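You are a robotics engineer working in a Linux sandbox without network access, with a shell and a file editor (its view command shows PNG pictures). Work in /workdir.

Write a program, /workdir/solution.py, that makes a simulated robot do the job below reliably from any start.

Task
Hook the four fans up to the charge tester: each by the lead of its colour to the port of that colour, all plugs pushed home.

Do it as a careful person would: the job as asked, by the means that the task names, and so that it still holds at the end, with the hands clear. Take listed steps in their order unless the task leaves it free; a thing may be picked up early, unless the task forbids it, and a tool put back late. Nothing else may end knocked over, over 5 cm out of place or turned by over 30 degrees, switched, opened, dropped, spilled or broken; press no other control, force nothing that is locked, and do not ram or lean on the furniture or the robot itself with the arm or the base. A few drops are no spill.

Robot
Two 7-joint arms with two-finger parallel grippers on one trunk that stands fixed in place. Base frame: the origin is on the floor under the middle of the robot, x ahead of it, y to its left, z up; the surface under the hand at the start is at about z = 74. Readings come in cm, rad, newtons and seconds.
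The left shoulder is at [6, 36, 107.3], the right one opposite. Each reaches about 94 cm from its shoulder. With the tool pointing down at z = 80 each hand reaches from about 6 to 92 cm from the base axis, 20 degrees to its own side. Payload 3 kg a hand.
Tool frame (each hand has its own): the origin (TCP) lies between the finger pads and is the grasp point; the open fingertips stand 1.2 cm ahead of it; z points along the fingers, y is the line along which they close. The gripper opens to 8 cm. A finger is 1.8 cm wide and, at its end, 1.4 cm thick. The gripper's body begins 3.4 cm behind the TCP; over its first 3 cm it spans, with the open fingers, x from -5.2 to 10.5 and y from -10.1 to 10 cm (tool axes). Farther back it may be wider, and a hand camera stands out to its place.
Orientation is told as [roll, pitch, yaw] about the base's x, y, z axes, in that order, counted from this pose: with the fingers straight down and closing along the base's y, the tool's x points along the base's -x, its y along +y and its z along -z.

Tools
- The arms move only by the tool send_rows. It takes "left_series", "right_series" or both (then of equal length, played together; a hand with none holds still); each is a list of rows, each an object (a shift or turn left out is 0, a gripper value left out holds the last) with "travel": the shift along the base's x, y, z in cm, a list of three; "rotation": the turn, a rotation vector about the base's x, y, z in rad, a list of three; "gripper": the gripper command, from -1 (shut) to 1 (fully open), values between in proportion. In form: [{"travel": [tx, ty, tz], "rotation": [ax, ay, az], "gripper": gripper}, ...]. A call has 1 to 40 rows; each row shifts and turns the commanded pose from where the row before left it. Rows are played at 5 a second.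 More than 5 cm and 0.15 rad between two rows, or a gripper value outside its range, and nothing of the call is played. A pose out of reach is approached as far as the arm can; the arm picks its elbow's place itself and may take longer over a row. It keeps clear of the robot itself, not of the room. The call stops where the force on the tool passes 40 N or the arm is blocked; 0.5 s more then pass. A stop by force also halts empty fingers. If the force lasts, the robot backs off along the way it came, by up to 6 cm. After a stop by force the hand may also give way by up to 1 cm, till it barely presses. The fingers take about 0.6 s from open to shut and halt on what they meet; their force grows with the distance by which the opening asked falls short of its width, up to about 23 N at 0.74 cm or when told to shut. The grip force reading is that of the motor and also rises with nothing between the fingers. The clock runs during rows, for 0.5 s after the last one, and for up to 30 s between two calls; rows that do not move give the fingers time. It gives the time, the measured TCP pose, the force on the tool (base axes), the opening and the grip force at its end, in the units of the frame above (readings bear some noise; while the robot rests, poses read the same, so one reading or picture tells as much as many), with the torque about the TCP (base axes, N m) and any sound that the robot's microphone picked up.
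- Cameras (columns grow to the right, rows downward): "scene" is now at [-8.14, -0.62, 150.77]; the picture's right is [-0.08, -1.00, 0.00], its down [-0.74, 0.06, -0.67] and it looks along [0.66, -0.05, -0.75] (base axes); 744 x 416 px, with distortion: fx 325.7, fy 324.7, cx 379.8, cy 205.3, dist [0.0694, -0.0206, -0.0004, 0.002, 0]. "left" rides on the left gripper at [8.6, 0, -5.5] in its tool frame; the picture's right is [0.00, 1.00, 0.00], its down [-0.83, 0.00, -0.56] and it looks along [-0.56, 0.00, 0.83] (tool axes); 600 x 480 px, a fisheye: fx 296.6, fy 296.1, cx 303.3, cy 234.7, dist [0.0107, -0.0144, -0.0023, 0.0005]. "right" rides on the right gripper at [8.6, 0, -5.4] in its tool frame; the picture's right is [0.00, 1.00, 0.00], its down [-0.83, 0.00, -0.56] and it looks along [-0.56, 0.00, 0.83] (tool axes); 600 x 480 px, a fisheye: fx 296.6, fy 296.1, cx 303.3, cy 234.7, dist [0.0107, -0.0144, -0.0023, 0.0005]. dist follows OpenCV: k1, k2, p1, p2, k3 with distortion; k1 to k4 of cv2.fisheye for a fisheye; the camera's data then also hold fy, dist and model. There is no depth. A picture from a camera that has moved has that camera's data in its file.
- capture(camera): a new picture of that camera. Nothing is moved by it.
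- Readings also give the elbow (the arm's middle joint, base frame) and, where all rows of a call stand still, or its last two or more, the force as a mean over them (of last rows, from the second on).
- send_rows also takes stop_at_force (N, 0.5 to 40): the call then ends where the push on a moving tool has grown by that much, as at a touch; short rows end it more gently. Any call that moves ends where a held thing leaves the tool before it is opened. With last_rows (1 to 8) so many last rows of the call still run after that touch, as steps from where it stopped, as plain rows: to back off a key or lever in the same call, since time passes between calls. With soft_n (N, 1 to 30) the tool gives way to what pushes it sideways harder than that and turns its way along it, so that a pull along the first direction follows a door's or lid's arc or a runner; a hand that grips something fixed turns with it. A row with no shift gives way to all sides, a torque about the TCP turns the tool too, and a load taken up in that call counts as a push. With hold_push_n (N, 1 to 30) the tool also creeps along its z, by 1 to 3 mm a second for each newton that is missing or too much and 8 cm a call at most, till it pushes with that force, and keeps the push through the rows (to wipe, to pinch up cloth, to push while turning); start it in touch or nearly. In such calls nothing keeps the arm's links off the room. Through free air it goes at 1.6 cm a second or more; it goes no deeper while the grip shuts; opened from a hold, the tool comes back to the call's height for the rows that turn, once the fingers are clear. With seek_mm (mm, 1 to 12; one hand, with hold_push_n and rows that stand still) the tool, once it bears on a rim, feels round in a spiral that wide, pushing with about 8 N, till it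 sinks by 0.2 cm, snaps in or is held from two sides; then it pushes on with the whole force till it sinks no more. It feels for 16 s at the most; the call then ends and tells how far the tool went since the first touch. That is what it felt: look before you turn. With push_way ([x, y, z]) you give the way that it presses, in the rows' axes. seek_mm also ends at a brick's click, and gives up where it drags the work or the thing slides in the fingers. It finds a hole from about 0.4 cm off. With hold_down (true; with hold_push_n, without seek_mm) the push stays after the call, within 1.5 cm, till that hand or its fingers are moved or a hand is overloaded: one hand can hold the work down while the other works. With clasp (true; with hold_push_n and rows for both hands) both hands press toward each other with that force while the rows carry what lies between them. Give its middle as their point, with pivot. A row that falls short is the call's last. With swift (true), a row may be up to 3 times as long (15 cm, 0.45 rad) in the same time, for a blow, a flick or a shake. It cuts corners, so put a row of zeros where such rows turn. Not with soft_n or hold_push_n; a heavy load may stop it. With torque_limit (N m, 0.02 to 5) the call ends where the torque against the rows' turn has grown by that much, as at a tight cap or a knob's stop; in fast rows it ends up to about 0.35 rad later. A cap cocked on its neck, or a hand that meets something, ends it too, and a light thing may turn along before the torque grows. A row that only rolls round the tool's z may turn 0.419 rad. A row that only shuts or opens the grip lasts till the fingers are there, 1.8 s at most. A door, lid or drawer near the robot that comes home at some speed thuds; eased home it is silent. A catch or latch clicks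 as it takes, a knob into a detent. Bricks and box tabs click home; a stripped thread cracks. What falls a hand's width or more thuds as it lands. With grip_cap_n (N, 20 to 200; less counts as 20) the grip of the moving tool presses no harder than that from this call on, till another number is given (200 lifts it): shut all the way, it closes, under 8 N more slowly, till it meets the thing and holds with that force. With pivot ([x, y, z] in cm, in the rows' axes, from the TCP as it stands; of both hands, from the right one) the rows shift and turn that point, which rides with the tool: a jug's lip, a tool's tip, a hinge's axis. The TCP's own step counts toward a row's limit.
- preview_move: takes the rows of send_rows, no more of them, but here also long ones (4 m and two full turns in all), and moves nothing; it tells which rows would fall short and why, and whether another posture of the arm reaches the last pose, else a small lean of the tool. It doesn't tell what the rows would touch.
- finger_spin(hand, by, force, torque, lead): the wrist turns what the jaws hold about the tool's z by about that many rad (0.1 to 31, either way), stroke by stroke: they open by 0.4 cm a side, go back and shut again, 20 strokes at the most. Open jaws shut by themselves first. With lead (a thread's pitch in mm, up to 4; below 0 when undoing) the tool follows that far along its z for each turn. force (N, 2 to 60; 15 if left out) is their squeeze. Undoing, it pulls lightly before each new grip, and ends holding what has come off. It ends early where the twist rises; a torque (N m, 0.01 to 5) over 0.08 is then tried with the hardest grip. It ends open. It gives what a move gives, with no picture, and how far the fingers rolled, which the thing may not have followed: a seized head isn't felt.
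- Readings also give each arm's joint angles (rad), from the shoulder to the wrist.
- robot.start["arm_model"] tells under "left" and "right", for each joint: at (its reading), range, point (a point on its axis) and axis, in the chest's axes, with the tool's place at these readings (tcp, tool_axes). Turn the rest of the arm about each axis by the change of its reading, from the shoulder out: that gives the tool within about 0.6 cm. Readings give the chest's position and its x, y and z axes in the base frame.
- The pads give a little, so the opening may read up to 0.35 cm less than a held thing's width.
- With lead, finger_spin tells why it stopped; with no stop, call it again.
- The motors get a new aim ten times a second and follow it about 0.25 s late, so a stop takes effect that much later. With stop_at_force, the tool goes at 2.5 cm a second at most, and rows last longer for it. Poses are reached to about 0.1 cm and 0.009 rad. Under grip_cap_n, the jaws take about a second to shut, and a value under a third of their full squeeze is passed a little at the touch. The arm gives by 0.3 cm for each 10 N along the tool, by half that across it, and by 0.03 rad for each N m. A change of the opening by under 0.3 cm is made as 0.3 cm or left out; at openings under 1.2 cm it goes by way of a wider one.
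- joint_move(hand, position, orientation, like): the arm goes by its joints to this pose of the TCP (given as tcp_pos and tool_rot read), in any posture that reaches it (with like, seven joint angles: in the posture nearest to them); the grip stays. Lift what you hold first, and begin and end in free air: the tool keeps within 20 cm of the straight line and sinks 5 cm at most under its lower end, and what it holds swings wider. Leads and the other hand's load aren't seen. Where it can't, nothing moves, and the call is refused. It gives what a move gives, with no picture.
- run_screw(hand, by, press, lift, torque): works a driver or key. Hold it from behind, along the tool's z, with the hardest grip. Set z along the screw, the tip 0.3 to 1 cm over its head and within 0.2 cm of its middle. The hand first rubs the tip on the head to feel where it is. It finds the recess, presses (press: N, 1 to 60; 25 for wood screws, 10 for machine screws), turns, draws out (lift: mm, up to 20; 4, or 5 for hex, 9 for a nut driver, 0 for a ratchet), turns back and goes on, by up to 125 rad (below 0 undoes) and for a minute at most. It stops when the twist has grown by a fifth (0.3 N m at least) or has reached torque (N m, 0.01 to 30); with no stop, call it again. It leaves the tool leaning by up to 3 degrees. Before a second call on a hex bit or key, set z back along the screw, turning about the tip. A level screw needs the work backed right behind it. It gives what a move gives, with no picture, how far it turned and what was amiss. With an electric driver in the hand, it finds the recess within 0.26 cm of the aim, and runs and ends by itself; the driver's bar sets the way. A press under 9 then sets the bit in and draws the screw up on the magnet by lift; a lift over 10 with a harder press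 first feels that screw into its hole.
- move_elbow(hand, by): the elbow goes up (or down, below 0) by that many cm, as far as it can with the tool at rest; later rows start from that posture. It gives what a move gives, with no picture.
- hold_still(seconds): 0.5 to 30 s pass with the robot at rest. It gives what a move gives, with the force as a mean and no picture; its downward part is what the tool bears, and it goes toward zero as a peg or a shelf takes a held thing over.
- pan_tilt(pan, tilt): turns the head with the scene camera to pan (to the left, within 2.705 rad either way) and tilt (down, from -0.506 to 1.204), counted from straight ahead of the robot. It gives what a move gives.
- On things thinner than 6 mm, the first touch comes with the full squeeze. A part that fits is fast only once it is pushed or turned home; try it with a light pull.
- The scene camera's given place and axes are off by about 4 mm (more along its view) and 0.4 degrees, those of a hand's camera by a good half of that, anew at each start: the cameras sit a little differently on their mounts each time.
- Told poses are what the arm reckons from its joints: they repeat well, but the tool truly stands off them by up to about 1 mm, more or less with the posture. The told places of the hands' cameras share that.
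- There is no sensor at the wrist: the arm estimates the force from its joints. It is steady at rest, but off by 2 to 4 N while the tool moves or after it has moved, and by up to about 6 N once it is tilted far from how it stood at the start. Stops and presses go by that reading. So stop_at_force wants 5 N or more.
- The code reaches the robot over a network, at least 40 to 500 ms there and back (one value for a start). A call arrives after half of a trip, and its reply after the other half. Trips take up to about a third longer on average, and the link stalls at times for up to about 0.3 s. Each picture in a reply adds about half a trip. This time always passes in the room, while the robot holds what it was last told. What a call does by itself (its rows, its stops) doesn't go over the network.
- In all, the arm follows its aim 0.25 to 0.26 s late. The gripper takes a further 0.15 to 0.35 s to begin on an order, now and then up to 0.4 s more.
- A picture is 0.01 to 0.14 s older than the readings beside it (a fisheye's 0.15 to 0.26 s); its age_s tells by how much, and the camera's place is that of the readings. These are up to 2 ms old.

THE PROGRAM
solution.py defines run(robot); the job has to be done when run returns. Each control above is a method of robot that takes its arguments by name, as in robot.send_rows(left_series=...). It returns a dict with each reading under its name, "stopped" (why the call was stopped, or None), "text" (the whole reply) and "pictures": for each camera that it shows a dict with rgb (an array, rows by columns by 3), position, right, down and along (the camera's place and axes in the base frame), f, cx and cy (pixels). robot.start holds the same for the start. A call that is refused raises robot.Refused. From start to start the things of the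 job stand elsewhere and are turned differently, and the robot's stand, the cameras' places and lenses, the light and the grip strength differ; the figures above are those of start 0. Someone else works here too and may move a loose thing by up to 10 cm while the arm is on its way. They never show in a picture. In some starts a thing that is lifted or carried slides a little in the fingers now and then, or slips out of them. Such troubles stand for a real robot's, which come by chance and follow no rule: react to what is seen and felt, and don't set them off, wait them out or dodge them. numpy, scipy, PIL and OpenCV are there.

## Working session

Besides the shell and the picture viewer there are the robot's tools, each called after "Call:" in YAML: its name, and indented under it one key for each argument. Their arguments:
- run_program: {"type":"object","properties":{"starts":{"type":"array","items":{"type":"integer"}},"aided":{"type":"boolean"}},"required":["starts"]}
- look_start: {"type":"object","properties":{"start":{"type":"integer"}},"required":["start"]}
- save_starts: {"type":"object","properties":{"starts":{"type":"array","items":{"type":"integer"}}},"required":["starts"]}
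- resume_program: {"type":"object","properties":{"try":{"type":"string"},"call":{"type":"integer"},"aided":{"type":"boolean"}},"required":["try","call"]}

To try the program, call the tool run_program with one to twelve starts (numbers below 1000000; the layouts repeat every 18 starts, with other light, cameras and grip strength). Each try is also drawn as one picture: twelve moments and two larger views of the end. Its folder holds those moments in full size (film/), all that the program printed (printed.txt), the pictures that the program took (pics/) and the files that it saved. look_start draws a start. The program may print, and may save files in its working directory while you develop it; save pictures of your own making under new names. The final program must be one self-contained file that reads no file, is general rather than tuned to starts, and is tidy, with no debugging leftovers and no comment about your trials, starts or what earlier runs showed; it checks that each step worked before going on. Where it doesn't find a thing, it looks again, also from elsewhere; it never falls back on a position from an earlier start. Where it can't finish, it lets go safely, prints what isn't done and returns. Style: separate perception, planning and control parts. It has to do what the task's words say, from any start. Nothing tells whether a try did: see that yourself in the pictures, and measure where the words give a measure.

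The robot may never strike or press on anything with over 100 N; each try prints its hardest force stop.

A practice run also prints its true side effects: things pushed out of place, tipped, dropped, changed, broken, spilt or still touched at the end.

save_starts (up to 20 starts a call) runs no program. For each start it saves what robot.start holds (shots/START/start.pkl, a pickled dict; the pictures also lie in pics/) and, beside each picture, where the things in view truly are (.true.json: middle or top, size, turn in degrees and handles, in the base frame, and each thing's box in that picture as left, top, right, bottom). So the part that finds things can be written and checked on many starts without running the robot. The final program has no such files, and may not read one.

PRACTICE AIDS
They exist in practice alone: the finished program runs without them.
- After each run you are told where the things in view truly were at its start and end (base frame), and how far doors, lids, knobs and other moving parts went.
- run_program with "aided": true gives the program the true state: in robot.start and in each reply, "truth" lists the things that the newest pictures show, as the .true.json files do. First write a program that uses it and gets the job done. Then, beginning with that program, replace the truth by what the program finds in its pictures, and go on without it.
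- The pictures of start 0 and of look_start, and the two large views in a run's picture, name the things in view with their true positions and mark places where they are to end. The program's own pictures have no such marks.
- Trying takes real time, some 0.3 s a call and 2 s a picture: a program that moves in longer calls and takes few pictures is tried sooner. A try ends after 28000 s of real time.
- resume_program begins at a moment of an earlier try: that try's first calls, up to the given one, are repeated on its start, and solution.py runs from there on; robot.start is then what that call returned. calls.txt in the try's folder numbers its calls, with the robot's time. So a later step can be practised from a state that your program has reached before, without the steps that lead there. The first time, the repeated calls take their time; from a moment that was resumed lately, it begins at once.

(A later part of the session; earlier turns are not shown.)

```bash
cd /workdir; wc -l src/*.py; cat src/10_geometry.py src/20_view.py src/30_bench.py
```

```text
  133 src/10_geometry.py
  186 src/20_view.py
  165 src/30_bench.py
  253 src/40_plugs.py
  369 src/50_plan.py
  120 src/70_control.py
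  311 src/80_job.py
 1537 total
"""Hook four fans up to a charge tester, each by the lead of its colour.

Lengths are in cm, angles in rad, places in the robot's base frame. The parts
are: geometry, perception, planning, control, and the job that ties them up.
"""
import collections
import contextlib
import functools
import itertools
import math
from dataclasses import dataclass, field, replace

import cv2
import numpy as np
from scipy import ndimage
from scipy.optimize import least_squares
from scipy.spatial import cKDTree
from scipy.spatial.transform import Rotation

# =============================================================================
# Geometry: sizes of the things and of the hand
# =============================================================================

TABLE_Z = 74.0
UP = np.array([0.0, 0.0, 1.0])
HANDS = ("left", "right")

# Colours as multiples of the table top's red, green and blue.
COLOURS = {"pink": (2.90, 2.04, 2.28), "yellow": (2.93, 2.65, 1.33),
           "green": (1.77, 2.59, 2.10), "blue": (1.62, 2.24, 2.77)}

# Wide plugs go into the tester, narrow ones into the fans.
KINDS = ("wide", "narrow")
PLUG_WIDTH = {"wide": 1.7, "narrow": 1.3}
PLUG_TIP = {"wide": 1.0, "narrow": 0.8}
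PLUG_LENGTH = 2.6
PLUG_HEIGHT = 1.0
PLUG_BOOT = 1.0
LEAD_LENGTH = 51.0

SOCKET_SIZE = {"wide": (1.3, 0.58), "narrow": (0.95, 0.38)}
SOCKET_HEIGHT = 3.6
PORT_PITCH = 5.2
TESTER_TOP = 5.9
FAN_TOP = 5.0
FAN_WIDTH = 3.6

TOOL_DOWN = np.diag([-1.0, 1.0, -1.0])
CAMERA_PLACE = np.array([8.6, 0.0, -5.5])
CAMERA_DIP = 0.974
FINGERTIP = 1.25
HAND_BODY = 3.4


def unit(v):
    v = np.asarray(v, float)
    return v / np.maximum(np.linalg.norm(v, axis=-1, keepdims=True), 1e-12)


def wrap(angle):
    return (angle + math.pi) % (2 * math.pi) - math.pi


def direction(heading):
    return np.array([math.cos(heading), math.sin(heading), 0.0])


def bearing(v):
    return math.atan2(v[1], v[0])


def at_height(point, height):
    """The point above or below the given one at that height over the table."""
    return np.array([point[0], point[1], TABLE_Z + height])


def turned(yaw=0.0, pitch=0.0, roll=0.0):
    return Rotation.from_euler("xyz", [roll, pitch, yaw]).as_matrix()


def tool_axes(yaw=0.0, pitch=0.0, roll=0.0):
    return turned(yaw, pitch, roll) @ TOOL_DOWN


@dataclass
class Pose:
    """A frame: its origin and, as columns, its axes."""
    pos: np.ndarray
    axes: np.ndarray

    def outer(self, points):
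        return np.asarray(points, float) @ self.axes.T + self.pos

    def inner(self, points):
        return (np.asarray(points, float) - self.pos) @ self.axes

    def __matmul__(self, other):
        return Pose(self.outer(other.pos), self.axes @ other.axes)

    def inverse(self):
        return Pose(-self.pos @ self.axes, self.axes.T)

    def shifted(self, by):
        return Pose(self.pos + by, self.axes)

    def nudged(self, step):
        """Shifted by step[:3] and turned by step[3:], both in its own axes."""
        return self @ Pose(np.asarray(step[:3], float), Rotation.from_rotvec(step[3:]).as_matrix())

    def turn_to(self, other):
        return Rotation.from_matrix(other.axes @ self.axes.T).as_rotvec()

    @property
    def heading(self):
        return bearing(self.axes[:, 0])


@dataclass
class Box:
    frame: Pose
    low: tuple
    high: tuple

    def corners(self, margin=0.0):
        spans = [(a - margin, b + margin) for a, b in zip(self.low, self.high)]
        return self.frame.outer(list(itertools.product(*spans)))

    def distance(self, points):
        """Signed distance of the points from the box."""
        p = self.frame.inner(points)
        over = np.maximum(np.array(self.low) - p, p - np.array(self.high))
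        return np.linalg.norm(np.maximum(over, 0), axis=-1) + np.minimum(over.max(axis=-1), 0)


# =============================================================================
# Perception
# =============================================================================

COLOUR_BLEED = 0.4   # pixels by which a coloured thing looks larger than it is


class View:
    """A picture with its camera model and the lead colours that it shows."""

    def __init__(self, picture, mount=None):
        u, _, vt = np.linalg.svd(np.array([picture[k] for k in ("right", "down", "along")], float).T)
        self.pose = Pose(np.array(picture["position"], float), u @ vt)
        if mount is not None:
            self.pose = self.pose.nudged(mount)
        self.focal = np.array([picture["f"], picture.get("fy", picture["f"])], float)
        self.centre = np.array([picture["cx"], picture["cy"]], float)
        self.dist = np.array(picture.get("dist", np.zeros(5)), float)
        self.fisheye = picture.get("model") == "fisheye"
        self.rgb = np.asarray(picture["rgb"], np.float32)
        balanced = self.rgb / self._table_colour()
        self.grey = balanced.mean(axis=2)
        self.chroma = cv2.GaussianBlur(balanced - self.grey[..., None], (0, 0), 0.6)
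        self.saturation = np.linalg.norm(self.chroma, axis=2) / (cv2.GaussianBlur(self.grey, (0, 0), 0.6) + 0.1)
        self.clear = np.ones(self.grey.shape, bool)
        self._known = {}

    def _table_colour(self):
        """The median colour of the grey pixels that look down."""
        rows, cols = np.mgrid[0:self.rgb.shape[0]:6, 0:self.rgb.shape[1]:6]
        pixels = cv2.blur(self.rgb, (5, 5))[rows, cols]
        level = pixels.mean(axis=-1)
        grey = (np.ptp(pixels, axis=-1) < 0.27 * level) & (level > 25) & (level < 170)
        hits = self.on_level(np.stack([cols, rows], axis=-1), TABLE_Z)
        on_table = grey & (np.abs(hits[..., 0] - 62) < 24) & (np.abs(hits[..., 1]) < 50) & (rows < 300)
        for chosen in (on_table, grey):
            if chosen.sum() > 100:
                return np.median(pixels[chosen], axis=0)
        return np.full(3, 80.0, np.float32)

    def _shades(self, colour):
        if colour not in self._known:
            model = np.array(COLOURS[colour], np.float32)
            hue = model - model.mean()
            strength = float(np.linalg.norm(hue))
            along = self.chroma @ (hue / strength)
            alike = np.clip((along / (np.linalg.norm(self.chroma, axis=2) + 1e-6) - 0.78) / 0.1, 0, 1)
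            purity = alike * self.saturation * (model.mean() / strength) * np.clip((along - 0.04) / 0.04, 0, 1)
            tint = np.clip((purity - 0.2) / 0.2, 0, 1) * along / strength
            nearby = cv2.getStructuringElement(cv2.MORPH_ELLIPSE, (7, 7))
            blend = np.sqrt(np.maximum(tint * purity, 0))
            cover = np.clip((blend / np.maximum(cv2.dilate(blend, nearby), 0.45) - 0.2) / 0.55, 0, 1)
            self._known[colour] = tint.astype(np.float32), cover.astype(np.float32)
        return self._known[colour]

    def tint(self, colour):
        """For each pixel how much of the colour it shows: about 1 on a well lit plug."""
        return self._shades(colour)[0]

    def cover(self, colour):
        """For each pixel the share that things of the colour cover, in light or shade."""
        return self._shades(colour)[1]

    def unhidden(self, boxes):
        """The pixels that show neither the camera's own hand nor one of the boxes."""
        mask = self.clear.astype(np.uint8)
        for box in boxes:
            corners = box.corners(0.2)
            if self.pose.inner(corners)[:, 2].min() > 0:
                cv2.fillConvexPoly(mask, cv2.convexHull(np.round(self.project(corners)).astype(np.int32)), 0)
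        return mask

    def mask_hand(self, tool, opening):
        """Leave out what lies outside the lens's circle or shows the hand."""
        rows, cols = np.indices(self.grey.shape)
        self.clear = np.hypot(cols - self.centre[0], rows - self.centre[1]) < 1.03 * self.focal[0]
        rim = self.project(tool.outer([(2.9, y, -HAND_BODY) for y in np.linspace(-14, 14, 29)]))
        self.clear &= rows < np.interp(cols[0], *rim.T)
        fingers = [Box(tool, (-0.9, min(s * y, s * (y + thick)), back), (0.9, max(s * y, s * (y + thick)), front))
                   for s in (1, -1) for y, thick, back, front in (
                       (opening / 2 - 0.05, 1.5, -1.0, FINGERTIP), (opening / 2 + 0.5, 2.5, -HAND_BODY, -0.8))]
        self.clear = self.unhidden(fingers) > 0

    def project(self, points):
        p = self.pose.inner(points)
        k = self.dist
        if self.fisheye:
            r = np.maximum(np.hypot(p[..., 0], p[..., 1]), 1e-9)
            t = np.arctan2(r, p[..., 2])
            xy = p[..., :2] * (t * self._fisheye_gain(t) / r)[..., None]
        else:
            x, y = np.moveaxis(p[..., :2] / np.maximum(p[..., 2:], 1e-3), -1, 0)
            r2 = np.minimum(x * x + y * y, 3.0)
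            gain = 1 + r2 * (k[0] + r2 * (k[1] + r2 * k[4]))
            xy = np.stack([x * gain + 2 * k[2] * x * y + k[3] * (r2 + 2 * x * x),
                           y * gain + 2 * k[3] * x * y + k[2] * (r2 + 2 * y * y)], axis=-1)
        return xy * self.focal + self.centre

    def _fisheye_gain(self, t):
        k, t2 = self.dist, t * t
        return 1 + t2 * (k[0] + t2 * (k[1] + t2 * (k[2] + t2 * k[3])))

    def rays(self, pixels):
        xy = (np.asarray(pixels, float) - self.centre) / self.focal
        if self.fisheye:
            radius = np.maximum(np.linalg.norm(xy, axis=-1), 1e-9)
            t = radius
            for _ in range(8):
                t = radius / self._fisheye_gain(t)
            d = np.concatenate([xy * (np.sin(t) / radius)[..., None], np.cos(t)[..., None]], axis=-1)
        else:
            xy = cv2.undistortPoints(xy.reshape(-1, 1, 2), np.eye(3), self.dist).reshape(xy.shape)
            d = unit(np.concatenate([xy, np.ones_like(xy[..., :1])], axis=-1))
        return d @ self.pose.axes.T

    def on_level(self, pixels, z):
        d = self.rays(pixels)
        return self.pose.pos + d * ((z - self.pose.pos[2]) / np.minimum(d[..., 2:], -1e-3))

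    def sample(self, image, points):
        """The image's values where a 2-D array of points shows; 0 outside the picture."""
        q = np.clip(self.project(points), -9999, 9999).astype(np.float32)
        return cv2.remap(np.asarray(image, np.float32), q[..., 0], q[..., 1], cv2.INTER_LINEAR)


def sheet(frame, first, second, step, axes=(0, 1)):
    """A grid of points in the plane of two of the frame's axes."""
    a = np.arange(first[0], first[1] + step / 2, step)
    b = np.arange(second[0], second[1] + step / 2, step)
    return frame.pos + a[:, None, None] * frame.axes[:, axes[0]] + b[None, :, None] * frame.axes[:, axes[1]]


def patch_mean(image, step, first, second):
    """At each cell the mean over the rectangle that spans these offsets from it."""
    size = [max(1, 2 * round(((b - a) / step - 1) / 2) + 1) for a, b in (first, second)]
    shift = [(a + b) / (2 * step) for a, b in (first, second)]
    mean = cv2.blur(np.asarray(image, np.float32), size[::-1], borderType=cv2.BORDER_CONSTANT)
    return cv2.warpAffine(mean, np.float32([[1, 0, -shift[1]], [0, 1, -shift[0]]]), mean.shape[::-1])


def peak(score):
    return np.unravel_index(np.argmax(score), score.shape)


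# Outline of the open hand's dark finger pad as its camera sees it (tool frame).
PAD_OUTLINE = np.array([
    (0.53, -5.17, 1.19), (0.55, -4.12, 1.21), (0.42, -3.98, 1.03), (0.32, -3.98, 0.86),
    (0.17, -3.74, 0.62), (-0.05, -3.70, 0.28), (-0.28, -3.92, -0.08), (-0.42, -3.84, -0.29),
    (-0.63, -3.93, -0.62), (-0.64, -4.71, -0.64), (-0.14, -5.53, 0.14)])


def fit_mount(view, tool):
    """How the hand camera sits off its told pose, from where it shows the open pads."""
    shade = cv2.GaussianBlur(np.sqrt(view.grey), (0, 0), 0.8)
    middles, seen = [], []
    for side in (1, -1):
        outline = tool.outer(PAD_OUTLINE * [1, side, 1])
        corners = view.project(outline)
        points, normals = [], []
        for a, b in zip(corners, np.roll(corners, -1, axis=0)):
            normal = side * unit([b[1] - a[1], a[0] - b[0]])
            count = max(1, int(np.linalg.norm(b - a) / 2))
            points += [a + (b - a) * (i + 0.5) / count for i in range(count)]
            normals += [normal] * count
        shift = np.zeros(2)
        for span, step in ((24, 1.0), (1.2, 0.1)):
            offsets = np.arange(-span, span + step / 2, step)
            shifts = shift + np.array(list(itertools.product(offsets, offsets)))
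            edge = shifts[:, None] + np.array(points)
            outside, inside = (ndimage.map_coordinates(shade, np.moveaxis((edge + s * np.array(normals))[..., ::-1], -1, 0), order=1)
                               for s in (1.2, -1.2))
            contrast = np.tanh((outside - inside) / 0.3).mean(axis=1)
            shift = shifts[np.argmax(contrast)]
        if contrast.max() < 0.3:
            return None
        middles.append(outline.mean(axis=0))
        seen.append(view.project(middles[-1]) + shift)
    sights = view.rays(seen) @ view.pose.axes
    spread = np.array([0.15, 0.15, 0.3, 0.004, 0.004, 0.004])

    def misfit(step):
        off = unit(view.pose.nudged(step * spread).inner(middles)) - sights
        return np.concatenate([off.ravel() / 0.001, step])
    return least_squares(misfit, np.zeros(6)).x * spread


@dataclass
class Bench:
    """The fixed things. Each frame's x points into the sockets."""
    frame: Pose                 # on the table, under the middle of the tester's front
    sockets: dict               # (colour, kind) -> frame in the socket's mouth
    table: Box = None

    def fixtures(self):
        boxes = [Box(self.frame, (0, y, 0), (14, y + 5.4, 6.2)) for y in (-10.8, -5.4, 0, 5.4)]
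        for (_, kind), socket in self.sockets.items():
            if kind == "narrow":
                foot = Pose(at_height(socket.pos, 0), socket.axes)
                boxes += [Box(foot, (0, -1.8, 0), (12, 1.8, 4.9)),      # handle
                          Box(foot, (1.0, -2.7, 0), (12, 2.7, 3.0)),    # cradle
                          Box(foot, (4.0, -2.7, 0), (6.0, 2.7, 5.1)),   # strap
                          Box(foot, (11, -4.9, 0), (21, 4.9, 5.7))]     # head
        return boxes


def overlay(views, image_of, points):
    """Mean, over the views that cover each point, of their images there."""
    total = sum(v.sample(image_of(v) * v.clear, points) for v in views)
    count = sum(v.sample(v.clear, points) for v in views)
    return total / np.maximum(count, 1)


def find_tester(views):
    """Rough frame of the tester and its ports' colours from right to left, or None."""
    step, best = 0.4, (0.3, None)
    slots = (np.arange(4) - 1.5) * PORT_PITCH
    for heading in np.radians(np.arange(-32, 33, 2)):
        frame = Pose(at_height((70, 0), TESTER_TOP), turned(heading))
        points = sheet(frame, (-35, 45), (-60, 60), step)
        white = overlay(views, lambda v: (v.grey > 1.9) & (v.saturation < 0.1), points)
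        plate = patch_mean(white, step, (5, 12), (-10, 10))
        label = {}
        for colour in COLOURS:
            shown = overlay(views, lambda v: np.minimum(v.tint(colour) / 0.3, 1) * (v.grey > 1.3), points)
            for i, y in enumerate(slots):
                label[colour, i] = patch_mean(shown, step, (0.8, 4.0), (y - 2.2, y + 2.2))
        for order in itertools.permutations(COLOURS):
            labels = np.array([label[colour, i] for i, colour in enumerate(order)])
            score = plate * (labels.mean(axis=0) + labels.min(axis=0)) / 2
            if score.max() > best[0]:
                best = (score.max(), (Pose(at_height(points[peak(score)], 0), frame.axes), order))
    return best[1]


def find_fan(views, tester, colour):
    """Rough frame of the socket in that fan's handle, or None."""
    step, best = 0.25, (0.45, None)
    half = FAN_WIDTH / 2
    for turn in np.radians(np.arange(-15, 16, 3)):
        frame = Pose(at_height(tester.pos, FAN_TOP), turned(tester.heading + turn))
        points = sheet(frame, (-20, 40), (-50, 50), step)
        shown = overlay(views, lambda v: np.minimum(v.tint(colour) / 0.3, 1) * (v.grey > 1.2), points)
        grip = patch_mean(shown, step, (0, 4), (-half, half))
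        neck = patch_mean(shown, step, (6, 11), (-half, half))
        head = patch_mean(shown, step, (13, 20), (-4, 4))
        around = (patch_mean(shown, step, (0, 10), (half, half + 1)) + patch_mean(shown, step, (0, 10), (-half - 1, -half))
                  + patch_mean(shown, step, (-1.5, 0), (-half, half)) + patch_mean(shown, step, (4.2, 5.7), (-half, half)))
        score = np.sqrt(np.maximum(grip * neck, 0)) * np.minimum(head / 0.2, 1) - around / 6
        if score.max() > best[0]:
            best = (score.max(), Pose(at_height(points[peak(score)], SOCKET_HEIGHT), frame.axes))
    return best[1]


def find_bench(views):
    """Rough places of all eight sockets from far views, or None."""
    tester = find_tester(views)
    if tester is None:
        return None
    frame, order = tester
    sockets = {}
    for i, colour in enumerate(order):
        sockets[colour, "wide"] = Pose(frame.outer([0, (i - 1.5) * PORT_PITCH, SOCKET_HEIGHT]), frame.axes)
        sockets[colour, "narrow"] = find_fan(views, frame, colour)
    return Bench(frame, sockets) if all(s is not None for s in sockets.values()) else None


def spot_socket(view, socket, kind, search):
    """Where the view shows the socket's dark mouth in the plane of its face, or None."""
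    colour, step = kind[0], 0.02
    w, h = np.array(SOCKET_SIZE[kind[1]]) / 2 + 0.05
    points = sheet(socket, (-search - w - 0.4, search + w + 0.4), (-search - h - 0.4, search + h + 0.4), step, (1, 2))
    tint = view.sample(view.tint(colour), points)
    sides = np.array([patch_mean(tint, step, *span) for span in (
        ((-w - 0.35, -w), (-h, h)), ((w, w + 0.35), (-h, h)), ((-w, w), (-h - 0.35, -h)), ((-w, w), (h, h + 0.35)))])
    score = (sides.min(axis=0) - patch_mean(tint, step, (-w, w), (-h, h))) / (sides.max(axis=0) + 0.03)
    rough = peak(score)
    if score[rough] < 0.3:
        return None
    local = socket.inner(points) - socket.inner(points[rough])
    close = (np.abs(local[..., 1]) < w + 0.25) & (np.abs(local[..., 2]) < h + 0.25)
    grey = view.sample(view.grey, points)[close]
    dark, light = np.percentile(grey, (10, 75))
    weight = np.clip(((light - grey) / max(light - dark, 1e-3) - 0.3) / 0.4, 0, 1)
    return weight @ points[close] / weight.sum() if weight.any() else None


def fan_heading(view, socket, colour):
    """The way from the fan's socket to the middle of its round head, or None."""
    step = 0.05
    points = sheet(Pose(socket.outer([16.0, 0, 0]), socket.axes), (-8, 8), (0.6, 2.0), step, (1, 2))
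    across = view.sample(view.tint(colour), points).mean(axis=1)
    shown = np.flatnonzero(across > 0.4 * np.percentile(across, 65))
    if len(shown) == 0 or not 8.0 < (shown[-1] - shown[0]) * step < 11.0:
        return None
    return bearing((points[shown[0], 0] + points[shown[-1], 0]) / 2 - socket.pos)


def locate_socket(views, rough, key):
    """The socket's frame from the near views that show its mouth, or None."""
    sights = []
    for view in views:
        x, y, _ = rough.inner(view.pose.pos)
        spot = spot_socket(view, rough, key, 1.2) if abs(y) < -1.15 * x else None
        if spot is not None:
            sights.append((abs(y), view, unit(spot - view.pose.pos)))
    if len(sights) < 2:
        return None

    def misfit(p):
        off = [np.cross(p - view.pose.pos, ray) / 0.08 for _, view, ray in sights]
        return np.concatenate(off + [(p - rough.pos) / [1.0, 1.0, 0.15]])
    fit = least_squares(misfit, rough.pos, loss="soft_l1")
    socket = Pose(fit.x, rough.axes)
    print(key, len(sights), fit.x.round(2), np.abs(fit.fun).max().round(1))  # DEV
    if np.abs(fit.fun).max() > 5:
        return None
    if key[1] == "narrow":
        heading = fan_heading(min(sights, key=lambda s: s[0])[1], socket, key[0])
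        if heading is not None:
            socket.axes = turned(heading)
    return socket


def align_ports(bench):
    """Set the tester's frame and its ports' axes by the row of the ports."""
    keys = [key for key in bench.sockets if key[1] == "wide"]
    row = bench.frame.inner([bench.sockets[key].pos for key in keys])
    slope = np.polyfit(row[:, 1], row[:, 0], 1)[0]
    bench.frame = Pose(at_height(bench.frame.outer(row.mean(axis=0)), 0), turned(bench.frame.heading - math.atan(slope)))
    for key in keys:
        bench.sockets[key].axes = bench.frame.axes


def find_table(views, frame):
    """The stretch of the grey table top that lies before the fixtures."""
    step = 0.4
    points = sheet(frame, (-60, -2), (-80, 80), step)
    grey = overlay(views, lambda v: (cv2.blur(v.saturation, (5, 5)) < 0.065) & (np.abs(v.grey - 1) < 0.45), points)
    depth, across = frame.inner(points[:, 0])[:, 0], frame.inner(points[0])[:, 1]

    def edge(places, share):
        """The first place, going outward, where the top has ended."""
        ended = np.flatnonzero(ndimage.maximum_filter1d(share, 5) < 0.45)
        return places[max(ended[0] - 2, 0)] if len(ended) else places[-1]
    ahead = depth < -15
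    front = edge(depth[ahead][::-1], grey[ahead][:, np.abs(across) < 45].mean(axis=1)[::-1])
    share = grey[depth > front + 2].mean(axis=0)
    left, right = across > 25, across < -25
    return Box(frame, (front, edge(across[right][::-1], share[right][::-1]), -50), (50, edge(across[left], share[left]), 50))
```

```bash
cd /workdir; cat src/40_plugs.py
```

```text
@dataclass
class Plug:
    """A plug's frame lies in the middle of its coloured body, with x toward the metal tip."""
    colour: str
    kind: str
    pose: Pose
    misfit: float = 0.0

    @property
    def key(self):
        return self.colour, self.kind

    @property
    def mate(self):
        """The key of the plug at the lead's other end."""
        return self.colour, KINDS[1 - KINDS.index(self.kind)]

    @property
    def on_edge(self):
        return abs(self.pose.axes[2, 2]) < 0.7

    @property
    def in_socket(self):
        return self.pose.pos[2] > TABLE_Z + SOCKET_HEIGHT - 1

    @property
    def width(self):
        return PLUG_HEIGHT if self.on_edge else PLUG_WIDTH[self.kind]

    @property
    def length(self):
        return PLUG_BOOT + PLUG_LENGTH + PLUG_TIP[self.kind]

    def box(self):
        half = np.array([PLUG_LENGTH, PLUG_WIDTH[self.kind], PLUG_HEIGHT]) / 2
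        return Box(self.pose, tuple(-half - [PLUG_BOOT, 0, 0]), tuple(half + [PLUG_TIP[self.kind], 0, 0]))

    def keep_out(self):
        """The room that a hand coming from above must leave to a seated plug and its raised cord."""
        return [Box(self.pose, (-2.5, -0.9, -SOCKET_HEIGHT), (1.5, 0.9, PLUG_HEIGHT / 2)),
                Box(self.pose, (-6.5, -0.6, -SOCKET_HEIGHT), (-2.5, 0.6, 0))]


@dataclass
class Scene:
    """The loose plugs, the seated ones, and by colour the places on the table where leads show."""
    plugs: list = field(default_factory=list)
    seated: list = field(default_factory=list)
    cords: dict = field(default_factory=dict)
    _others: dict = field(default_factory=dict)

    def room(self, points, colour):
        """How far each point lies from the nearest lead of another colour."""
        if colour not in self._others:
            others = np.vstack([[[1e3, 1e3, 0]]] + [c for name, c in self.cords.items() if name != colour])
            self._others[colour] = cKDTree(others[:, :2])
        return self._others[colour].query(np.asarray(points)[..., :2])[0]

    def follow(self, plug):
        """Frames along the plug's cord, 1.1 cm apart and headed toward the plug, as far as it shows."""
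        points = self.cords[plug.colour]
        frames = [Pose(plug.pose.outer([-PLUG_LENGTH / 2 - PLUG_BOOT, 0, 0]), turned(plug.pose.heading))]
        while len(frames) < 13:
            x, y, _ = frames[-1].inner(points).T
            onward = (x < -0.6) & (x > -2.8) & (np.abs(y) < 0.3 - 0.35 * x)
            if onward.sum() < 5:
                break
            axes = turned(frames[-1].heading + math.atan(y[onward].mean() / x[onward].mean()))
            frames.append(Pose(frames[-1].pos - 1.1 * axes[:, 0], axes))
        return frames[1:]

    def updated(self, near, plug, radius):
        """This scene with the plug, and the leads round it, as a nearer view shows them."""
        def within(points):
            return np.linalg.norm(points - plug.pose.pos, axis=-1) < radius
        cords = {colour: np.vstack([old[~within(old)], near.cords[colour][within(near.cords[colour])]])
                 for colour, old in self.cords.items()}
        return Scene([plug] + [other for other in self.plugs if other.key != plug.key], self.seated, cords)


def seat(socket, gap=0.0):
    """The frame of a plug that is home in the socket, or short of that by the gap."""
    return Pose(socket.outer([-PLUG_LENGTH / 2 - 0.05 - gap, 0, 0]), socket.axes)


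def plug_solids(kind):
    """Corner points of the plug's rounded body, its boot and the first bit of its cord."""
    radius = 0.16
    core = np.array([PLUG_LENGTH, PLUG_WIDTH[kind], PLUG_HEIGHT]) / 2 - radius
    corner = core + radius * unit([(1, 0, 0), (0, 1, 0), (0, 0, 1), (1, 1, 0), (1, 0, 1), (0, 1, 1), (1, 1, 1)])
    body = np.vstack([corner * signs for signs in itertools.product((1, -1), repeat=3)])

    def rings(*levels):
        return np.array([(x, r * math.cos(a), r * math.sin(a)) for x, r in levels for a in np.arange(10) * math.pi / 5])
    return body, rings((-1.3, 0.41), (-2.3, 0.28)), rings((-2.2, 0.2), (-2.9, 0.2))


def metal_tip(kind):
    w, h = np.array(SOCKET_SIZE[kind]) / 2
    return np.array(list(itertools.product((PLUG_LENGTH / 2, PLUG_LENGTH / 2 + PLUG_TIP[kind]), (-w, w), (-h, h))))


def outline_distance(view, pose, solids, pixels):
    """Signed distance of the pixels from the solids' outline in the view."""
    distances = []
    for solid in solids:
        hull = cv2.convexHull(view.project(pose.outer(solid)).astype(np.float32))[:, 0].astype(float)
        normals = unit((np.roll(hull, -1, axis=0) - hull)[:, ::-1] * [1, -1])
        distances.append((pixels @ normals.T - (hull * normals).sum(axis=1)).max(axis=1))
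    return np.min(distances, axis=0)


def fit_plug(view, usable, guess, spread):
    """Fit the plug's outline to the view.

    spread tells how far off the guess may be, as shifts and turns in the
    plug's own axes. The misfit is the wrongly covered share of the outline's area.
    """
    solids, spread = plug_solids(guess.kind), np.asarray(spread, float)
    scale = view.focal[0] / np.linalg.norm(guess.pose.pos - view.pose.pos)
    middle = view.project(guess.pose.pos)
    foreign = np.max([view.cover(c) for c in COLOURS if c != guess.colour], axis=0)
    rows, cols = np.nonzero(usable * (cv2.dilate(foreign, None) < 0.5))
    near = np.hypot(cols - middle[0], rows - middle[1]) < 3.2 * scale
    rows, cols = rows[near], cols[near]
    pixels = np.stack([cols, rows], axis=1).astype(float)

    def drawn(step, chosen, soft):
        distance = outline_distance(view, guess.pose.nudged(step[:6] * spread), solids, pixels[chosen])
        return np.clip(0.5 - (distance - COLOUR_BLEED - 0.2 * step[6]) / soft, 0, 1)

    step = np.zeros(7)
    for blur in (0.22 * scale, 0.08 * scale, 0.5):
        soft = 2.5 * math.hypot(blur, 0.7)
        pose = guess.pose.nudged(step[:6] * spread)
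        judged = np.linalg.norm(pixels - view.project(pose.outer([-3.3, 0, 0])), axis=1) > np.linalg.norm(
            np.subtract(*view.project(pose.outer([(-3.3, 0, 0), (-2.2, 0, 0)]))))
        if pose.inner(view.pose.pos)[0] > PLUG_LENGTH:
            judged &= outline_distance(view, pose, [metal_tip(guess.kind)], pixels) > 1
        stride = max(1, int(blur))
        chosen = judged & (np.abs(outline_distance(view, pose, solids, pixels)) < 1.5 * soft + 1)
        chosen &= (rows % stride == 0) & (cols % stride == 0)
        if chosen.sum() < 12:
            return Plug(guess.colour, guess.kind, guess.pose, 9.0)
        seen = cv2.GaussianBlur(view.cover(guess.colour), (0, 0), blur)[rows, cols]

        def misfit(s):
            return np.concatenate([(drawn(s - 1, chosen, soft) - seen[chosen]) * stride, s - 1])
        step = least_squares(misfit, step + 1, diff_step=0.01, max_nfev=12, xtol=1e-3, ftol=1e-3).x - 1
    judged &= outline_distance(view, pose, solids, pixels) < 0.4 * scale
    model = drawn(step, judged, soft)
    wrong = np.square(model - seen[judged]).sum() + np.square(step).sum()
    return Plug(guess.colour, guess.kind, guess.pose.nudged(step[:6] * spread), wrong / max(model.sum(), 1))


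def lying(place, heading, kind, on_edge=False):
    """The frame of a plug that rests on the table."""
    height = (PLUG_WIDTH[kind] if on_edge else PLUG_HEIGHT) / 2
    return Pose(at_height(place, height), turned(heading, 0, math.pi / 2 * on_edge))


def thick_ends(cover, points, step):
    """Places and headings in a top view where a lead ends in something like a plug."""
    def block(xs, ys):
        return np.array(list(itertools.product(xs, ys))) / step
    parts = ((block(np.linspace(-1.1, 1.1, 7), (-0.5, -0.25, 0, 0.25, 0.5)), 1.0),
             (block(np.linspace(-1.1, 1.1, 5), (-1.5, -1.2, 1.2, 1.5)), -0.6),
             (block((1.8, 2.2, 2.6), (-0.6, -0.3, 0, 0.3, 0.6)), -0.7),
             (block((-1.9, -2.3), (-0.8, 0.8)), -0.4),
             (block((-1.7, -2.1, -2.5, -2.9), (0,)), 0.25))
    disc = cv2.getStructuringElement(cv2.MORPH_ELLIPSE, (round(1.4 / step) | 1,) * 2).astype(np.float32)
    thick = cv2.filter2D(cover, -1, disc / disc.sum())
    first = bearing(points[1, 0] - points[0, 0])
    shifts = block(np.linspace(-0.9, 0.9, 9), np.linspace(-0.9, 0.9, 9))
    angles = np.radians(np.arange(0, 360, 8))
    spins = np.array([turned(a)[:2, :2].T for a in angles])
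    ends = []
    for _ in range(6):
        cell = peak(thick)
        if thick[cell] < 0.62:
            break
        cv2.circle(thick, (int(cell[1]), int(cell[0])), round(2.2 / step), 0, -1)
        score = sum(weight * ndimage.map_coordinates(
            cover, np.moveaxis(np.array(cell) + shifts[:, None, None] + part @ spins, -1, 0), order=1).mean(axis=-1)
            for part, weight in parts)
        i, j = peak(score)
        if score[i, j] > 0.65:
            place = points[cell] + turned(first) @ [*(shifts[i] * step), 0]
            ends.append((score[i, j], place, first + angles[j]))
    return [end[1:] for end in sorted(ends, key=lambda end: -end[0])]


def read_plug(view, usable, colour, place, heading, close):
    """The fits of each kind of plug, lying flat or, in a close view, on edge; best first."""
    fits = []
    for kind, on_edge in itertools.product(KINDS, (False, True) if close else (False,)):
        spread = (1, 0.05, 1, 0.03, 0.3, 0.04) if on_edge else (1, 1, 0.05, 0.03, 0.04, 0.3)
        plug = fit_plug(view, usable, Plug(colour, kind, lying(place, heading, kind, on_edge)), spread)
        plug.misfit += 0.004 * on_edge
        fits.append(plug)
    return sorted(fits, key=lambda plug: plug.misfit)


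def read_scene(views, points, boxes, wanted, close=False):
    """Map the leads over the grid of points and find the wanted plugs, given as keys."""
    step = np.linalg.norm(points[1, 0] - points[0, 0])
    usable = [view.unhidden(boxes) for view in views]
    ranges = np.array([np.where(view.sample(mask, points) > 0.5, np.linalg.norm(points - view.pose.pos, axis=-1), 1e3)
                       for view, mask in zip(views, usable)])
    nearest = np.argmin(ranges, axis=0)
    scene = Scene()
    for colour in COLOURS:
        cover = np.choose(nearest, [v.sample(v.cover(colour) * mask, points) for v, mask in zip(views, usable)])
        _, labels, stats, _ = cv2.connectedComponentsWithStats((cover > 0.5).astype(np.uint8))
        scene.cords[colour] = points[(labels > 0) & (stats[labels, cv2.CC_STAT_AREA] * step ** 2 > 0.4)]
        kinds = [kind for kind in KINDS if (colour, kind) in wanted]
        readings = []
        for place, heading in thick_ends(cover, points, step)[:3] if kinds else []:
            i = nearest[peak(-np.linalg.norm(points - place, axis=-1))]
            fits = read_plug(views[i], usable[i], colour, place, heading, close)
            if fits[0].misfit < 0.2 and all(np.linalg.norm(fits[0].pose.pos - r[0].pose.pos) > 1.0 for r in readings):
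                readings.append([plug for plug in fits if plug.kind in kinds])
        count = min(len(readings), len(kinds))
        choices = [plugs for some in itertools.combinations(readings, count) for plugs in itertools.product(*some)
                   if len({plug.kind for plug in plugs}) == count]
        scene.plugs += min(choices, key=lambda plugs: sum(plug.misfit for plug in plugs))
    return scene


def read_hold(view, tool, plug, hold):
    """The held plug's frame in the tool's, given where it should be; None if it isn't there."""
    guess = Plug(plug.colour, plug.kind, tool @ hold)
    fit = fit_plug(view, np.ones_like(view.clear), guess, (0.3, 0.03, 0.15, 0.01, 0.08, 0.01))
    print("      hold misfit", round(fit.misfit, 3), guess.pose.inner(fit.pose.pos).round(2), (guess.pose.turn_to(fit.pose) @ guess.pose.axes).round(3))  # DEV
    return squared(tool.inverse() @ fit.pose) if fit.misfit < 0.25 else None


def squared(hold):
    """A plug's frame in the tool's, as the pads set it: midway between them and flat to them."""
    x = unit(hold.axes[:, 0] * [1, 0, 1])
    y = np.array([0.0, np.sign(hold.axes[1, 1]), 0.0])
    return Pose(hold.pos * [1, 0, 1], np.array([x, y, np.cross(x, y)]).T)


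def seat_gap(views, bench, key):
    """How far the plug stands out of its seat, seen from above; inf if it isn't in the socket."""
    home = seat(bench.sockets[key])
    view = min(views, key=lambda v: np.linalg.norm(v.pose.pos - home.pos))
    fit = fit_plug(view, view.unhidden(bench.fixtures()), Plug(*key, home), (0.5, 0.15, 0.02, 0.01, 0.02, 0.03))
    x, y, _ = home.inner(fit.pose.pos)
    print("      seat", key, round(fit.misfit, 3), round(-x, 2), round(y, 2))  # DEV
    return -x if fit.misfit < 0.4 and abs(y) < 0.6 and x > -1.2 else math.inf
```

```bash
cd /workdir; cat src/50_plan.py
```

```text
# =============================================================================
# Planning
# =============================================================================

SIDE = {"left": 1, "right": -1}
OTHER = {"left": "right", "right": "left"}
CARRY_HEIGHT = 9.0
GRASP_PLACE = -0.35     # where along a plug the fingers take it
HANG_HEIGHT = 52.0      # a lead held by a plug at this height hangs just clear of the table,
HANG_BEHIND = 7.3       # and this far behind that plug
# Heights of the held plug and its distances from the other one while the lead is laid down.
LAYING = ((48.0, 9.0), (44.0, 16.0), (36.0, 26.0), (25.0, 36.0))


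@dataclass
class Stance:
    """A pose of a hand; its yaw is not wrapped, so it also tells how the wrist is wound."""
    pos: np.ndarray
    yaw: float = 0.0
    pitch: float = 0.0
    roll: float = 0.0

    @property
    def tool(self):
        return Pose(np.asarray(self.pos, float), tool_axes(self.yaw, self.pitch, self.roll))

    def shifted(self, by):
        return Stance(self.pos + np.asarray(by, float), self.yaw, self.pitch, self.roll)

    def at_height(self, height):
        return Stance(at_height(self.pos, height), self.yaw, self.pitch, self.roll)

    def numbers(self):
        return np.array([*self.pos, self.yaw, self.pitch, self.roll])


def shoulder(hand):
    return np.array([6.0, 36.0 * SIDE[hand], 107.3])


def parked(hand):
    return Stance(np.array([54.0, 66.0 * SIDE[hand], TABLE_Z + 38.0]))


def looking_at(target, distance, yaw, dip):
    """The stance in which the hand's camera looks down at the target by the angle dip."""
    sight = direction(yaw) * math.cos(dip) - UP * math.sin(dip)
    pitch = dip - CAMERA_DIP
    return Stance(target - distance * sight - tool_axes(yaw, pitch) @ CAMERA_PLACE, yaw, pitch)


def holding(hold, pose, near_yaw):
    """The stance that puts a held plug at the pose, with the wrist wound nearest to that yaw."""
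    tool = pose @ hold.inverse()
    roll, pitch, yaw = Rotation.from_matrix(tool.axes @ TOOL_DOWN).as_euler("xyz")
    return Stance(tool.pos, near_yaw + wrap(yaw - near_yaw), pitch, roll)


def facing(hold, socket, back=0.0, up=0.0, nose_up=0.0):
    """The stance that holds a plug in line with the socket, that far from its seat."""
    tip = np.array([PLUG_LENGTH / 2 + 0.5, 0, 0])
    pose = seat(socket).nudged([tip[0] - back, 0, up, 0, -nose_up, 0]).nudged([*-tip, 0, 0, 0])
    return holding(hold, pose, socket.heading)


def showing(socket):
    """The stance before the socket in which a held plug shows against the bare table."""
    return Stance(socket.outer([-11.0, 0, 1.0]), socket.heading)


def strain(hand, *stances):
    """0 for stances that the arm takes with ease, 1 at its limits and inf beyond them."""
    worst = 0.0
    for stance in stances:
        z = stance.tool.axes[:, 2]
        flange = stance.pos - 20.7 * z - shoulder(hand)
        stretch = np.linalg.norm(flange - 8.8 * unit(flange - (flange @ z) * z))
        wound = SIDE[hand] * (stance.yaw - bearing(flange))
        worst = max(worst, (stretch - 66) / 5, (27 - stretch) / 5, (wound - 1.9) / 0.4, (-3.3 - wound) / 0.4)
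    return worst if worst <= 1 else math.inf


@functools.lru_cache(maxsize=None)
def hand_points(opening):
    """Points on the hand's lower faces."""
    def face(xs, ys, z):
        spans = [np.linspace(a, b, math.ceil(abs(b - a) / 0.9) + 1) for a, b in (xs, ys)]
        return [(x, side * y, z) for x, y in itertools.product(*spans) for side in (1, -1)]
    inside = opening / 2
    return np.array(face((-0.9, 0.9), (inside, inside + 1.4), FINGERTIP)    # fingertips
                    + face((-1.0, 1.0), (inside, inside + 2.0), -1.0)       # fingers
                    + face((-1.1, 1.1), (inside, inside + 2.7), -2.0)
                    + face((-1.9, 1.9), (0, 10.1), -HAND_BODY)              # body
                    + face((-5.4, -2.0), (0, 1.8), -4.4)                    # box at its back
                    + face((8.0, 10.5), (0, 1.8), -4.9))                    # camera


def clearance(stance, opening, boxes):
    """The hand's distance from the boxes. Heights are surer than places, so gaps above count for more."""
    points = stance.tool.outer(hand_points(opening)) + 0.25 * UP
    return min([box.distance(points).min() for box in boxes if box.distance(stance.pos) < 14], default=3.0)


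@dataclass
class Grasp:
    """A way to take a plug: "ahead" (ready to be plugged in), "reversed", "lengthwise" or by its "cord"."""
    hand: str
    plug: Plug
    style: str
    stance: Stance
    opening: float
    cost: float

    @property
    def hold(self):
        """The plug's frame in the tool's."""
        plug = self.plug
        pose = plug.pose if plug.in_socket else lying(plug.pose.pos, plug.pose.heading, plug.kind, plug.on_edge)
        hold = self.stance.tool.inverse() @ pose
        return hold if plug.on_edge or self.style in ("cord", "lengthwise") else squared(hold)

    @property
    def span(self):
        """The least and the most that the fingers' opening may read when they have got hold of it."""
        if self.style == "cord":
            return 0.15, 0.75
        size, play = (self.plug.length, 0.4) if self.style == "lengthwise" else (self.plug.width, 0.22)
        return size - play, size + 0.12

    @property
    def ready(self):
        return self.style == "ahead" and not self.plug.on_edge


# Pitches and rolls of the hand. A roll lifts one end of its body over the fans.
GRASP_LEANS = ((0.0, 0.0), (0.0, 0.1), (0.0, -0.1), (-0.25, 0.0), (0.15, 0.0), (0.25, 0.0), (0.45, 0.0), (-0.45, 0.0))


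@dataclass
class Move:
    """What to do next: take a plug, carry it by way of some stances, and plug it in or set it down."""
    grasp: Grasp
    cost: float
    lay: tuple = ()         # lists of stances that draw the lead out, lift it till it hangs and lay it down
    rest: Stance = None     # where to set the plug down, if it is not plugged in

    @property
    def only_shifts(self):
        return self.rest is not None and not self.lay


def by_cost(options):
    return sorted((option for option in options if option and option.cost < math.inf), key=lambda option: option.cost)


def bow(bench, colour):
    """Points along the lead as it will lie once both its plugs are in."""
    a, b = (bench.sockets[colour, kind].outer([-3.5, 0, 0]) for kind in KINDS)
    half = np.linalg.norm(b - a) / 2
    depth = math.sqrt(max(2 * ((LEAD_LENGTH - 5) / math.pi) ** 2 - half ** 2, 1.0))
    angles = np.linspace(0, math.pi, 40)[:, None]
    return (a + b) / 2 + np.cos(angles) * (a - b) / 2 - np.sin(angles) * depth * bench.frame.axes[:, 0]


class Planner:
    """Finds the moves that a scene allows. Grasps that have failed before count against them."""

    def __init__(self, scene, bench, failures):
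        self.scene, self.bench, self.failures = scene, bench, failures
        self.fixtures = bench.fixtures() + [box for plug in scene.seated for box in plug.keep_out()]
        self.bows = {colour: bow(bench, colour) for colour in COLOURS}
        self._lay_spots = {}

    def next_move(self):
        """The best move of all, or None.

        A lead that is plugged in at one end is finished first. Then leads are brought out
        of awkward places, before the bows of others can shut them in there.
        """
        options = []
        for colour in COLOURS:
            seated = [plug for plug in self.scene.seated if plug.colour == colour]
            for move in by_cost(move for plug in self.scene.plugs if plug.colour == colour for move in self.moves(plug))[:1]:
                rank = 0 if seated else 1 if move.only_shifts else 2
                options.append((move.cost + 12 * rank + 3 * bool(move.lay) + self.covering(colour) * (rank == 2), move))
        print("   options", [(m.grasp.plug.key, round(float(m.cost), 1), round(float(c), 1)) for c, m in options])  # DEV
        if not options:
            return None
        best = min(options, key=lambda option: option[0])[1]
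        return (best.lay and self.rescue(best.grasp.plug.colour)) or best

    def rescue(self, colour):
        """The move that takes another lead's wide plug from where this one's bow would bury it, or None."""
        buried = [plug for plug in self.wide_plugs_besides(colour) if self.under_bow(plug, colour) > 4.0]
        moves = by_cost(move for plug in buried for move in self.moves(plug, only_shifts=True))
        return moves[0] if moves and moves[0].cost < 9.0 else None

    def wide_plugs_besides(self, colour):
        return [plug for plug in self.scene.plugs if plug.kind == "wide" and plug.colour != colour]

    def moves(self, plug, only_shifts=False):
        """The moves that begin with taking this plug, best first."""
        grasps = self.grasps(plug)
        if plug.kind == "narrow" and self.anchor(plug) is None:
            return by_cost(self.pull(grasp) for grasp in grasps[:4])
        moves = [] if only_shifts else by_cost(self.plugging(grasp) for grasp in grasps)
        if not moves or moves[0].cost > 3.0:
            moves += [self.shift(grasp) for grasp in grasps[:3]]
        return by_cost(moves)

    def under_bow(self, plug, colour):
        """How much the lead of that colour, once hooked up, would be in the way of taking the plug."""
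        return max(0.0, 7.0 - np.linalg.norm((self.bows[colour] - plug.pose.pos)[:, :2], axis=1).min())

    def covering(self, colour):
        return sum(1.5 * self.under_bow(plug, colour) for plug in self.wide_plugs_besides(colour))

    def crowding(self, plug):
        room = self.scene.room(plug.pose.outer([(x, 0, 0) for x in (-3, 0, 3)]), plug.colour)
        return 0.8 * np.maximum(6.0 - room, 0).mean()

    def anchor(self, plug):
        """Where the plug's cord comes from, if the lead's other plug is in."""
        return next((other.pose.outer([-4, 0, 0]) for other in self.scene.seated if other.key == plug.mate), None)

    def grasps(self, plug, ahead_only=False):
        """The ways to take the plug that keep the hand off the other things, best first."""
        body, heading = plug.pose.outer([GRASP_PLACE, 0, 0]), plug.pose.heading
        buried = 5.0 * (self.scene.room(plug.pose.outer([(x, 0, 0) for x in (-1.5, -0.75, 0, 0.75)]), plug.colour).min() < 0.4)
        ways = [("ahead", body, heading, buried)]
        if not ahead_only:
            ways += [("ahead", body, heading + skew, buried + 1.5) for skew in (-0.3, 0.3)]
            ways += [("reversed", body, heading + math.pi, buried + 1.0)]
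            ways += [("lengthwise", plug.pose.pos, heading + side * math.pi / 2, buried + 8.0) for side in (-1, 1)]
            ways += [("cord", frame.pos, frame.heading + turn, 3.0 + 0.8 * i + 0.15 * turn)
                     for i, frame in enumerate(self.scene.follow(plug)[::2]) for turn in (0, math.pi)]
        return by_cost(grasp for way in ways for grasp in self.grasps_at(plug, *way))

    def grasps_at(self, plug, style, place, yaw, cost):
        """The grasps at that place and yaw, in each lean that has room and with each hand and winding."""
        opening = {"lengthwise": 6.4, "cord": 2.0}.get(style, plug.width + 1.3)
        swept = sheet(Pose(place, turned(yaw)), (-0.9, 0.9), (-opening / 2 - 1.4, opening / 2 + 1.4), 0.3)
        crowded = self.scene.room(swept, plug.colour).min() < 0.25
        plugs = [other.box() for other in self.scene.plugs if other.key != plug.key]
        cost += 2.5 * crowded + 2.0 * self.failures[plug.key, style]
        for pitch, roll in GRASP_LEANS:
            if (style == "cord" and (crowded or pitch)) or (roll and (style == "lengthwise" or plug.on_edge)):
                continue
            height = {"cord": 0.05 + 2.0 * abs(roll), "lengthwise": 0.44}.get(
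                style, (0.44 if crowded or roll else 0.08) + 0.5 * abs(pitch))
            stance = Stance(at_height(place, height) - FINGERTIP * tool_axes(yaw, pitch, roll)[:, 2], yaw, pitch, roll)
            if clearance(stance, opening, self.fixtures) < 0.35 or clearance(stance, opening, plugs) < 0.1:
                continue
            for hand, turns in itertools.product(HANDS, (-1, 0, 1)):
                wound = replace(stance, yaw=wrap(yaw) + 2 * math.pi * turns)
                effort = 2.0 * strain(hand, wound, wound.at_height(CARRY_HEIGHT)) + max(0.0, -SIDE[hand] * place[1]) / 40
                yield Grasp(hand, plug, style, wound, opening, cost + effort + 3.0 * abs(pitch) + 8.0 * abs(roll))

    def plugging_cost(self, grasp):
        if not grasp.ready:
            return math.inf
        home = facing(grasp.hold, self.bench.sockets[grasp.plug.key])
        return grasp.cost + 2 * strain(grasp.hand, home) if home.pitch < 0.16 else math.inf

    def easiest_plugging(self, plug):
        return min(map(self.plugging_cost, self.grasps(plug, ahead_only=True)), default=math.inf)

    def plugging(self, grasp):
        """The move that plugs the plug in, or None; a loose lead is first laid the right way round."""
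        cost = self.plugging_cost(grasp)
        if self.anchor(grasp.plug) is not None or self.lies_right(grasp.plug):
            return Move(grasp, cost) if cost < math.inf else None
        return self.laying(grasp, cost) if grasp.ready else None

    def replugging(self, plug, lay_anew):
        """The move that draws a plug out of its socket and plugs it in again."""
        stance = Stance(plug.pose.outer([GRASP_PLACE, 0, FINGERTIP + 0.08 - PLUG_HEIGHT / 2]), plug.pose.heading)
        hand = min(HANDS, key=lambda hand: np.linalg.norm(stance.pos - shoulder(hand)))
        grasp = Grasp(hand, plug, "ahead", stance, plug.width + 1.3, 0.0)
        return self.laying(grasp, 0.0) if lay_anew else Move(grasp, 0.0)

    def laying(self, grasp, cost):
        """The move that lifts the lead by the plug till it hangs, lays it down anew and plugs it in.

        If this hand can't reach the socket (at an infinite cost), it leaves the plug for the other one.
        """
        def at(place, height, heading):
            return holding(grasp.hold, Pose(at_height(place, height), turned(heading)), heading)

        plug, start, moves = grasp.plug, grasp.stance.yaw, []
        for later, spot in self.lay_spots(plug):
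            foot, heading = spot.outer([2.0, 0, 0]), wrap(spot.heading + math.pi)
            turn = [at(foot + HANG_BEHIND * direction(a), HANG_HEIGHT, a) for a in np.linspace(start, heading, 7)[1:]]
            outward = -8.0 if plug.in_socket else 0.8 * max(0.0, (turn[0].pos - grasp.stance.pos) @ direction(start))
            lay = ([at(plug.pose.pos + outward * direction(start), 16.0, start)], turn[:1],
                   turn[1:] + [at(foot + way * direction(heading), height, heading) for height, way in LAYING])
            effort = strain(grasp.hand, *itertools.chain(*lay)) + 0.5 * later
            if effort + cost < math.inf:
                return Move(grasp, cost + effort, lay)
            if effort < math.inf:
                there = Plug(*plug.key, lying(foot + (LEAD_LENGTH - 2) * direction(heading), heading, plug.kind))
                onward = 1.5 + self.easiest_plugging(there) + self.crowding(there)
                moves.append(Move(grasp, grasp.cost + effort + onward, lay, at(there.pose.pos, 0.7, heading)))
        return next(iter(by_cost(moves)), None)

    def sides(self, plug):
        """How far to the left the plug's socket lies, and 1 if its mate's lies farther left, else -1."""
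        here, there = (self.bench.frame.inner(self.bench.sockets[key].pos)[1] for key in (plug.key, plug.mate))
        return here, math.copysign(1, there - here)

    def lies_right(self, plug):
        """Whether the lead already runs from this plug toward the side of its other socket."""
        mate = next((other for other in self.scene.plugs if other.key == plug.mate), None)
        if mate is None:
            return False
        here, side = self.sides(plug)
        own, other = side * (self.bench.frame.inner([plug.pose.pos, mate.pose.pos])[:, 1] - here)
        return 25 < other < 52 and own < 12 and side * math.sin(mate.pose.heading - self.bench.frame.heading) > 0.5

    def lay_spots(self, plug):
        """Where to lay the lead's other plug so that the lead will lie in a plain bow; best first."""
        if plug.key not in self._lay_spots:
            frame, spots = self.bench.frame, []
            here, side = self.sides(plug)
            for depth, slack in itertools.product(np.arange(14, 27, 2.0), (0, 3, 6)):
                place = frame.outer([-depth, here + side * (LEAD_LENGTH - 0.5 * depth - slack), 0])
                mate = Plug(*plug.mate, lying(place, frame.heading + side * math.pi / 2, plug.mate[1]))
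                later = self.easiest_plugging(mate)
                if self.bench.table.distance(place) < -6:
                    spots.append((min(later, 6.0) + self.crowding(mate) + 0.12 * abs(depth - 19) + 0.1 * slack, mate.pose))
            self._lay_spots[plug.key] = sorted(spots, key=lambda spot: spot[0])[:8]
        return self._lay_spots[plug.key]

    def shift(self, grasp):
        """The move that sets the plug down nearby, where it can be taken and plugged in."""
        plug, anchor, spots = grasp.plug, self.anchor(grasp.plug), []
        trail = plug.pose.outer([-30, 0, 0]) if anchor is None else anchor
        for place in sheet(self.bench.frame, (-28, -12), (-52, 52), 2.0).reshape(-1, 3):
            way, span = np.linalg.norm(place - plug.pose.pos), np.linalg.norm(place - trail)
            if way > 3 and (anchor is None or 22 < span < 43) and self.bench.table.distance(place) < -6:
                there = Plug(*plug.key, lying(place, bearing(place - trail), plug.kind))
                bowing = max(0.0, np.linalg.norm(plug.pose.pos - trail) - span)
                if anchor is not None or all(self.under_bow(there, colour) < 2.0 for colour in COLOURS if colour != plug.colour):
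                    spots.append((0.06 * way + 0.1 * bowing + self.crowding(there), there))
        moves = []
        for cost, there in sorted(spots, key=lambda spot: spot[0])[:150]:
            pose = lying(there.pose.pos, there.pose.heading, plug.kind, plug.on_edge).shifted(0.2 * UP)
            rest = holding(grasp.hold, pose, grasp.stance.yaw + wrap(pose.heading - plug.pose.heading))
            if strain(grasp.hand, rest, rest.at_height(CARRY_HEIGHT)) < 0.8 and clearance(rest, grasp.opening, self.fixtures) > 0.5:
                later = next(filter(None, map(self.plugging, self.grasps(there, ahead_only=True)[:4])), None)
                if later:
                    moves.append(Move(grasp, grasp.cost + 1.5 + cost + later.cost, rest=rest))
            if len(moves) == 4:
                break
        return min(moves, key=lambda move: move.cost, default=None)

    def pull(self, grasp):
        """The move that drags a loose lead along by one plug, to bring out the other one."""
        pose, moves = grasp.plug.pose, []
        for turn, way in itertools.product(np.linspace(-1.2, 1.2, 9), (14.0, 10.0, 6.0)):
            place = pose.pos + way * direction(pose.heading + turn) + 0.2 * UP
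            rest = holding(grasp.hold, Pose(place, turned(turn / 3) @ pose.axes), grasp.stance.yaw)
            if (self.bench.table.distance(place) < -6 and strain(grasp.hand, rest) < 0.8
                    and clearance(rest, grasp.opening, self.fixtures) > 1.0):
                cost = 0.1 * abs(self.bench.frame.inner(place)[0] + 22) + 0.15 * (14 - way * math.cos(turn))
                moves.append(Move(grasp, grasp.cost + 9.0 + cost, rest=rest))
        return min(moves, key=lambda move: move.cost, default=None)
```

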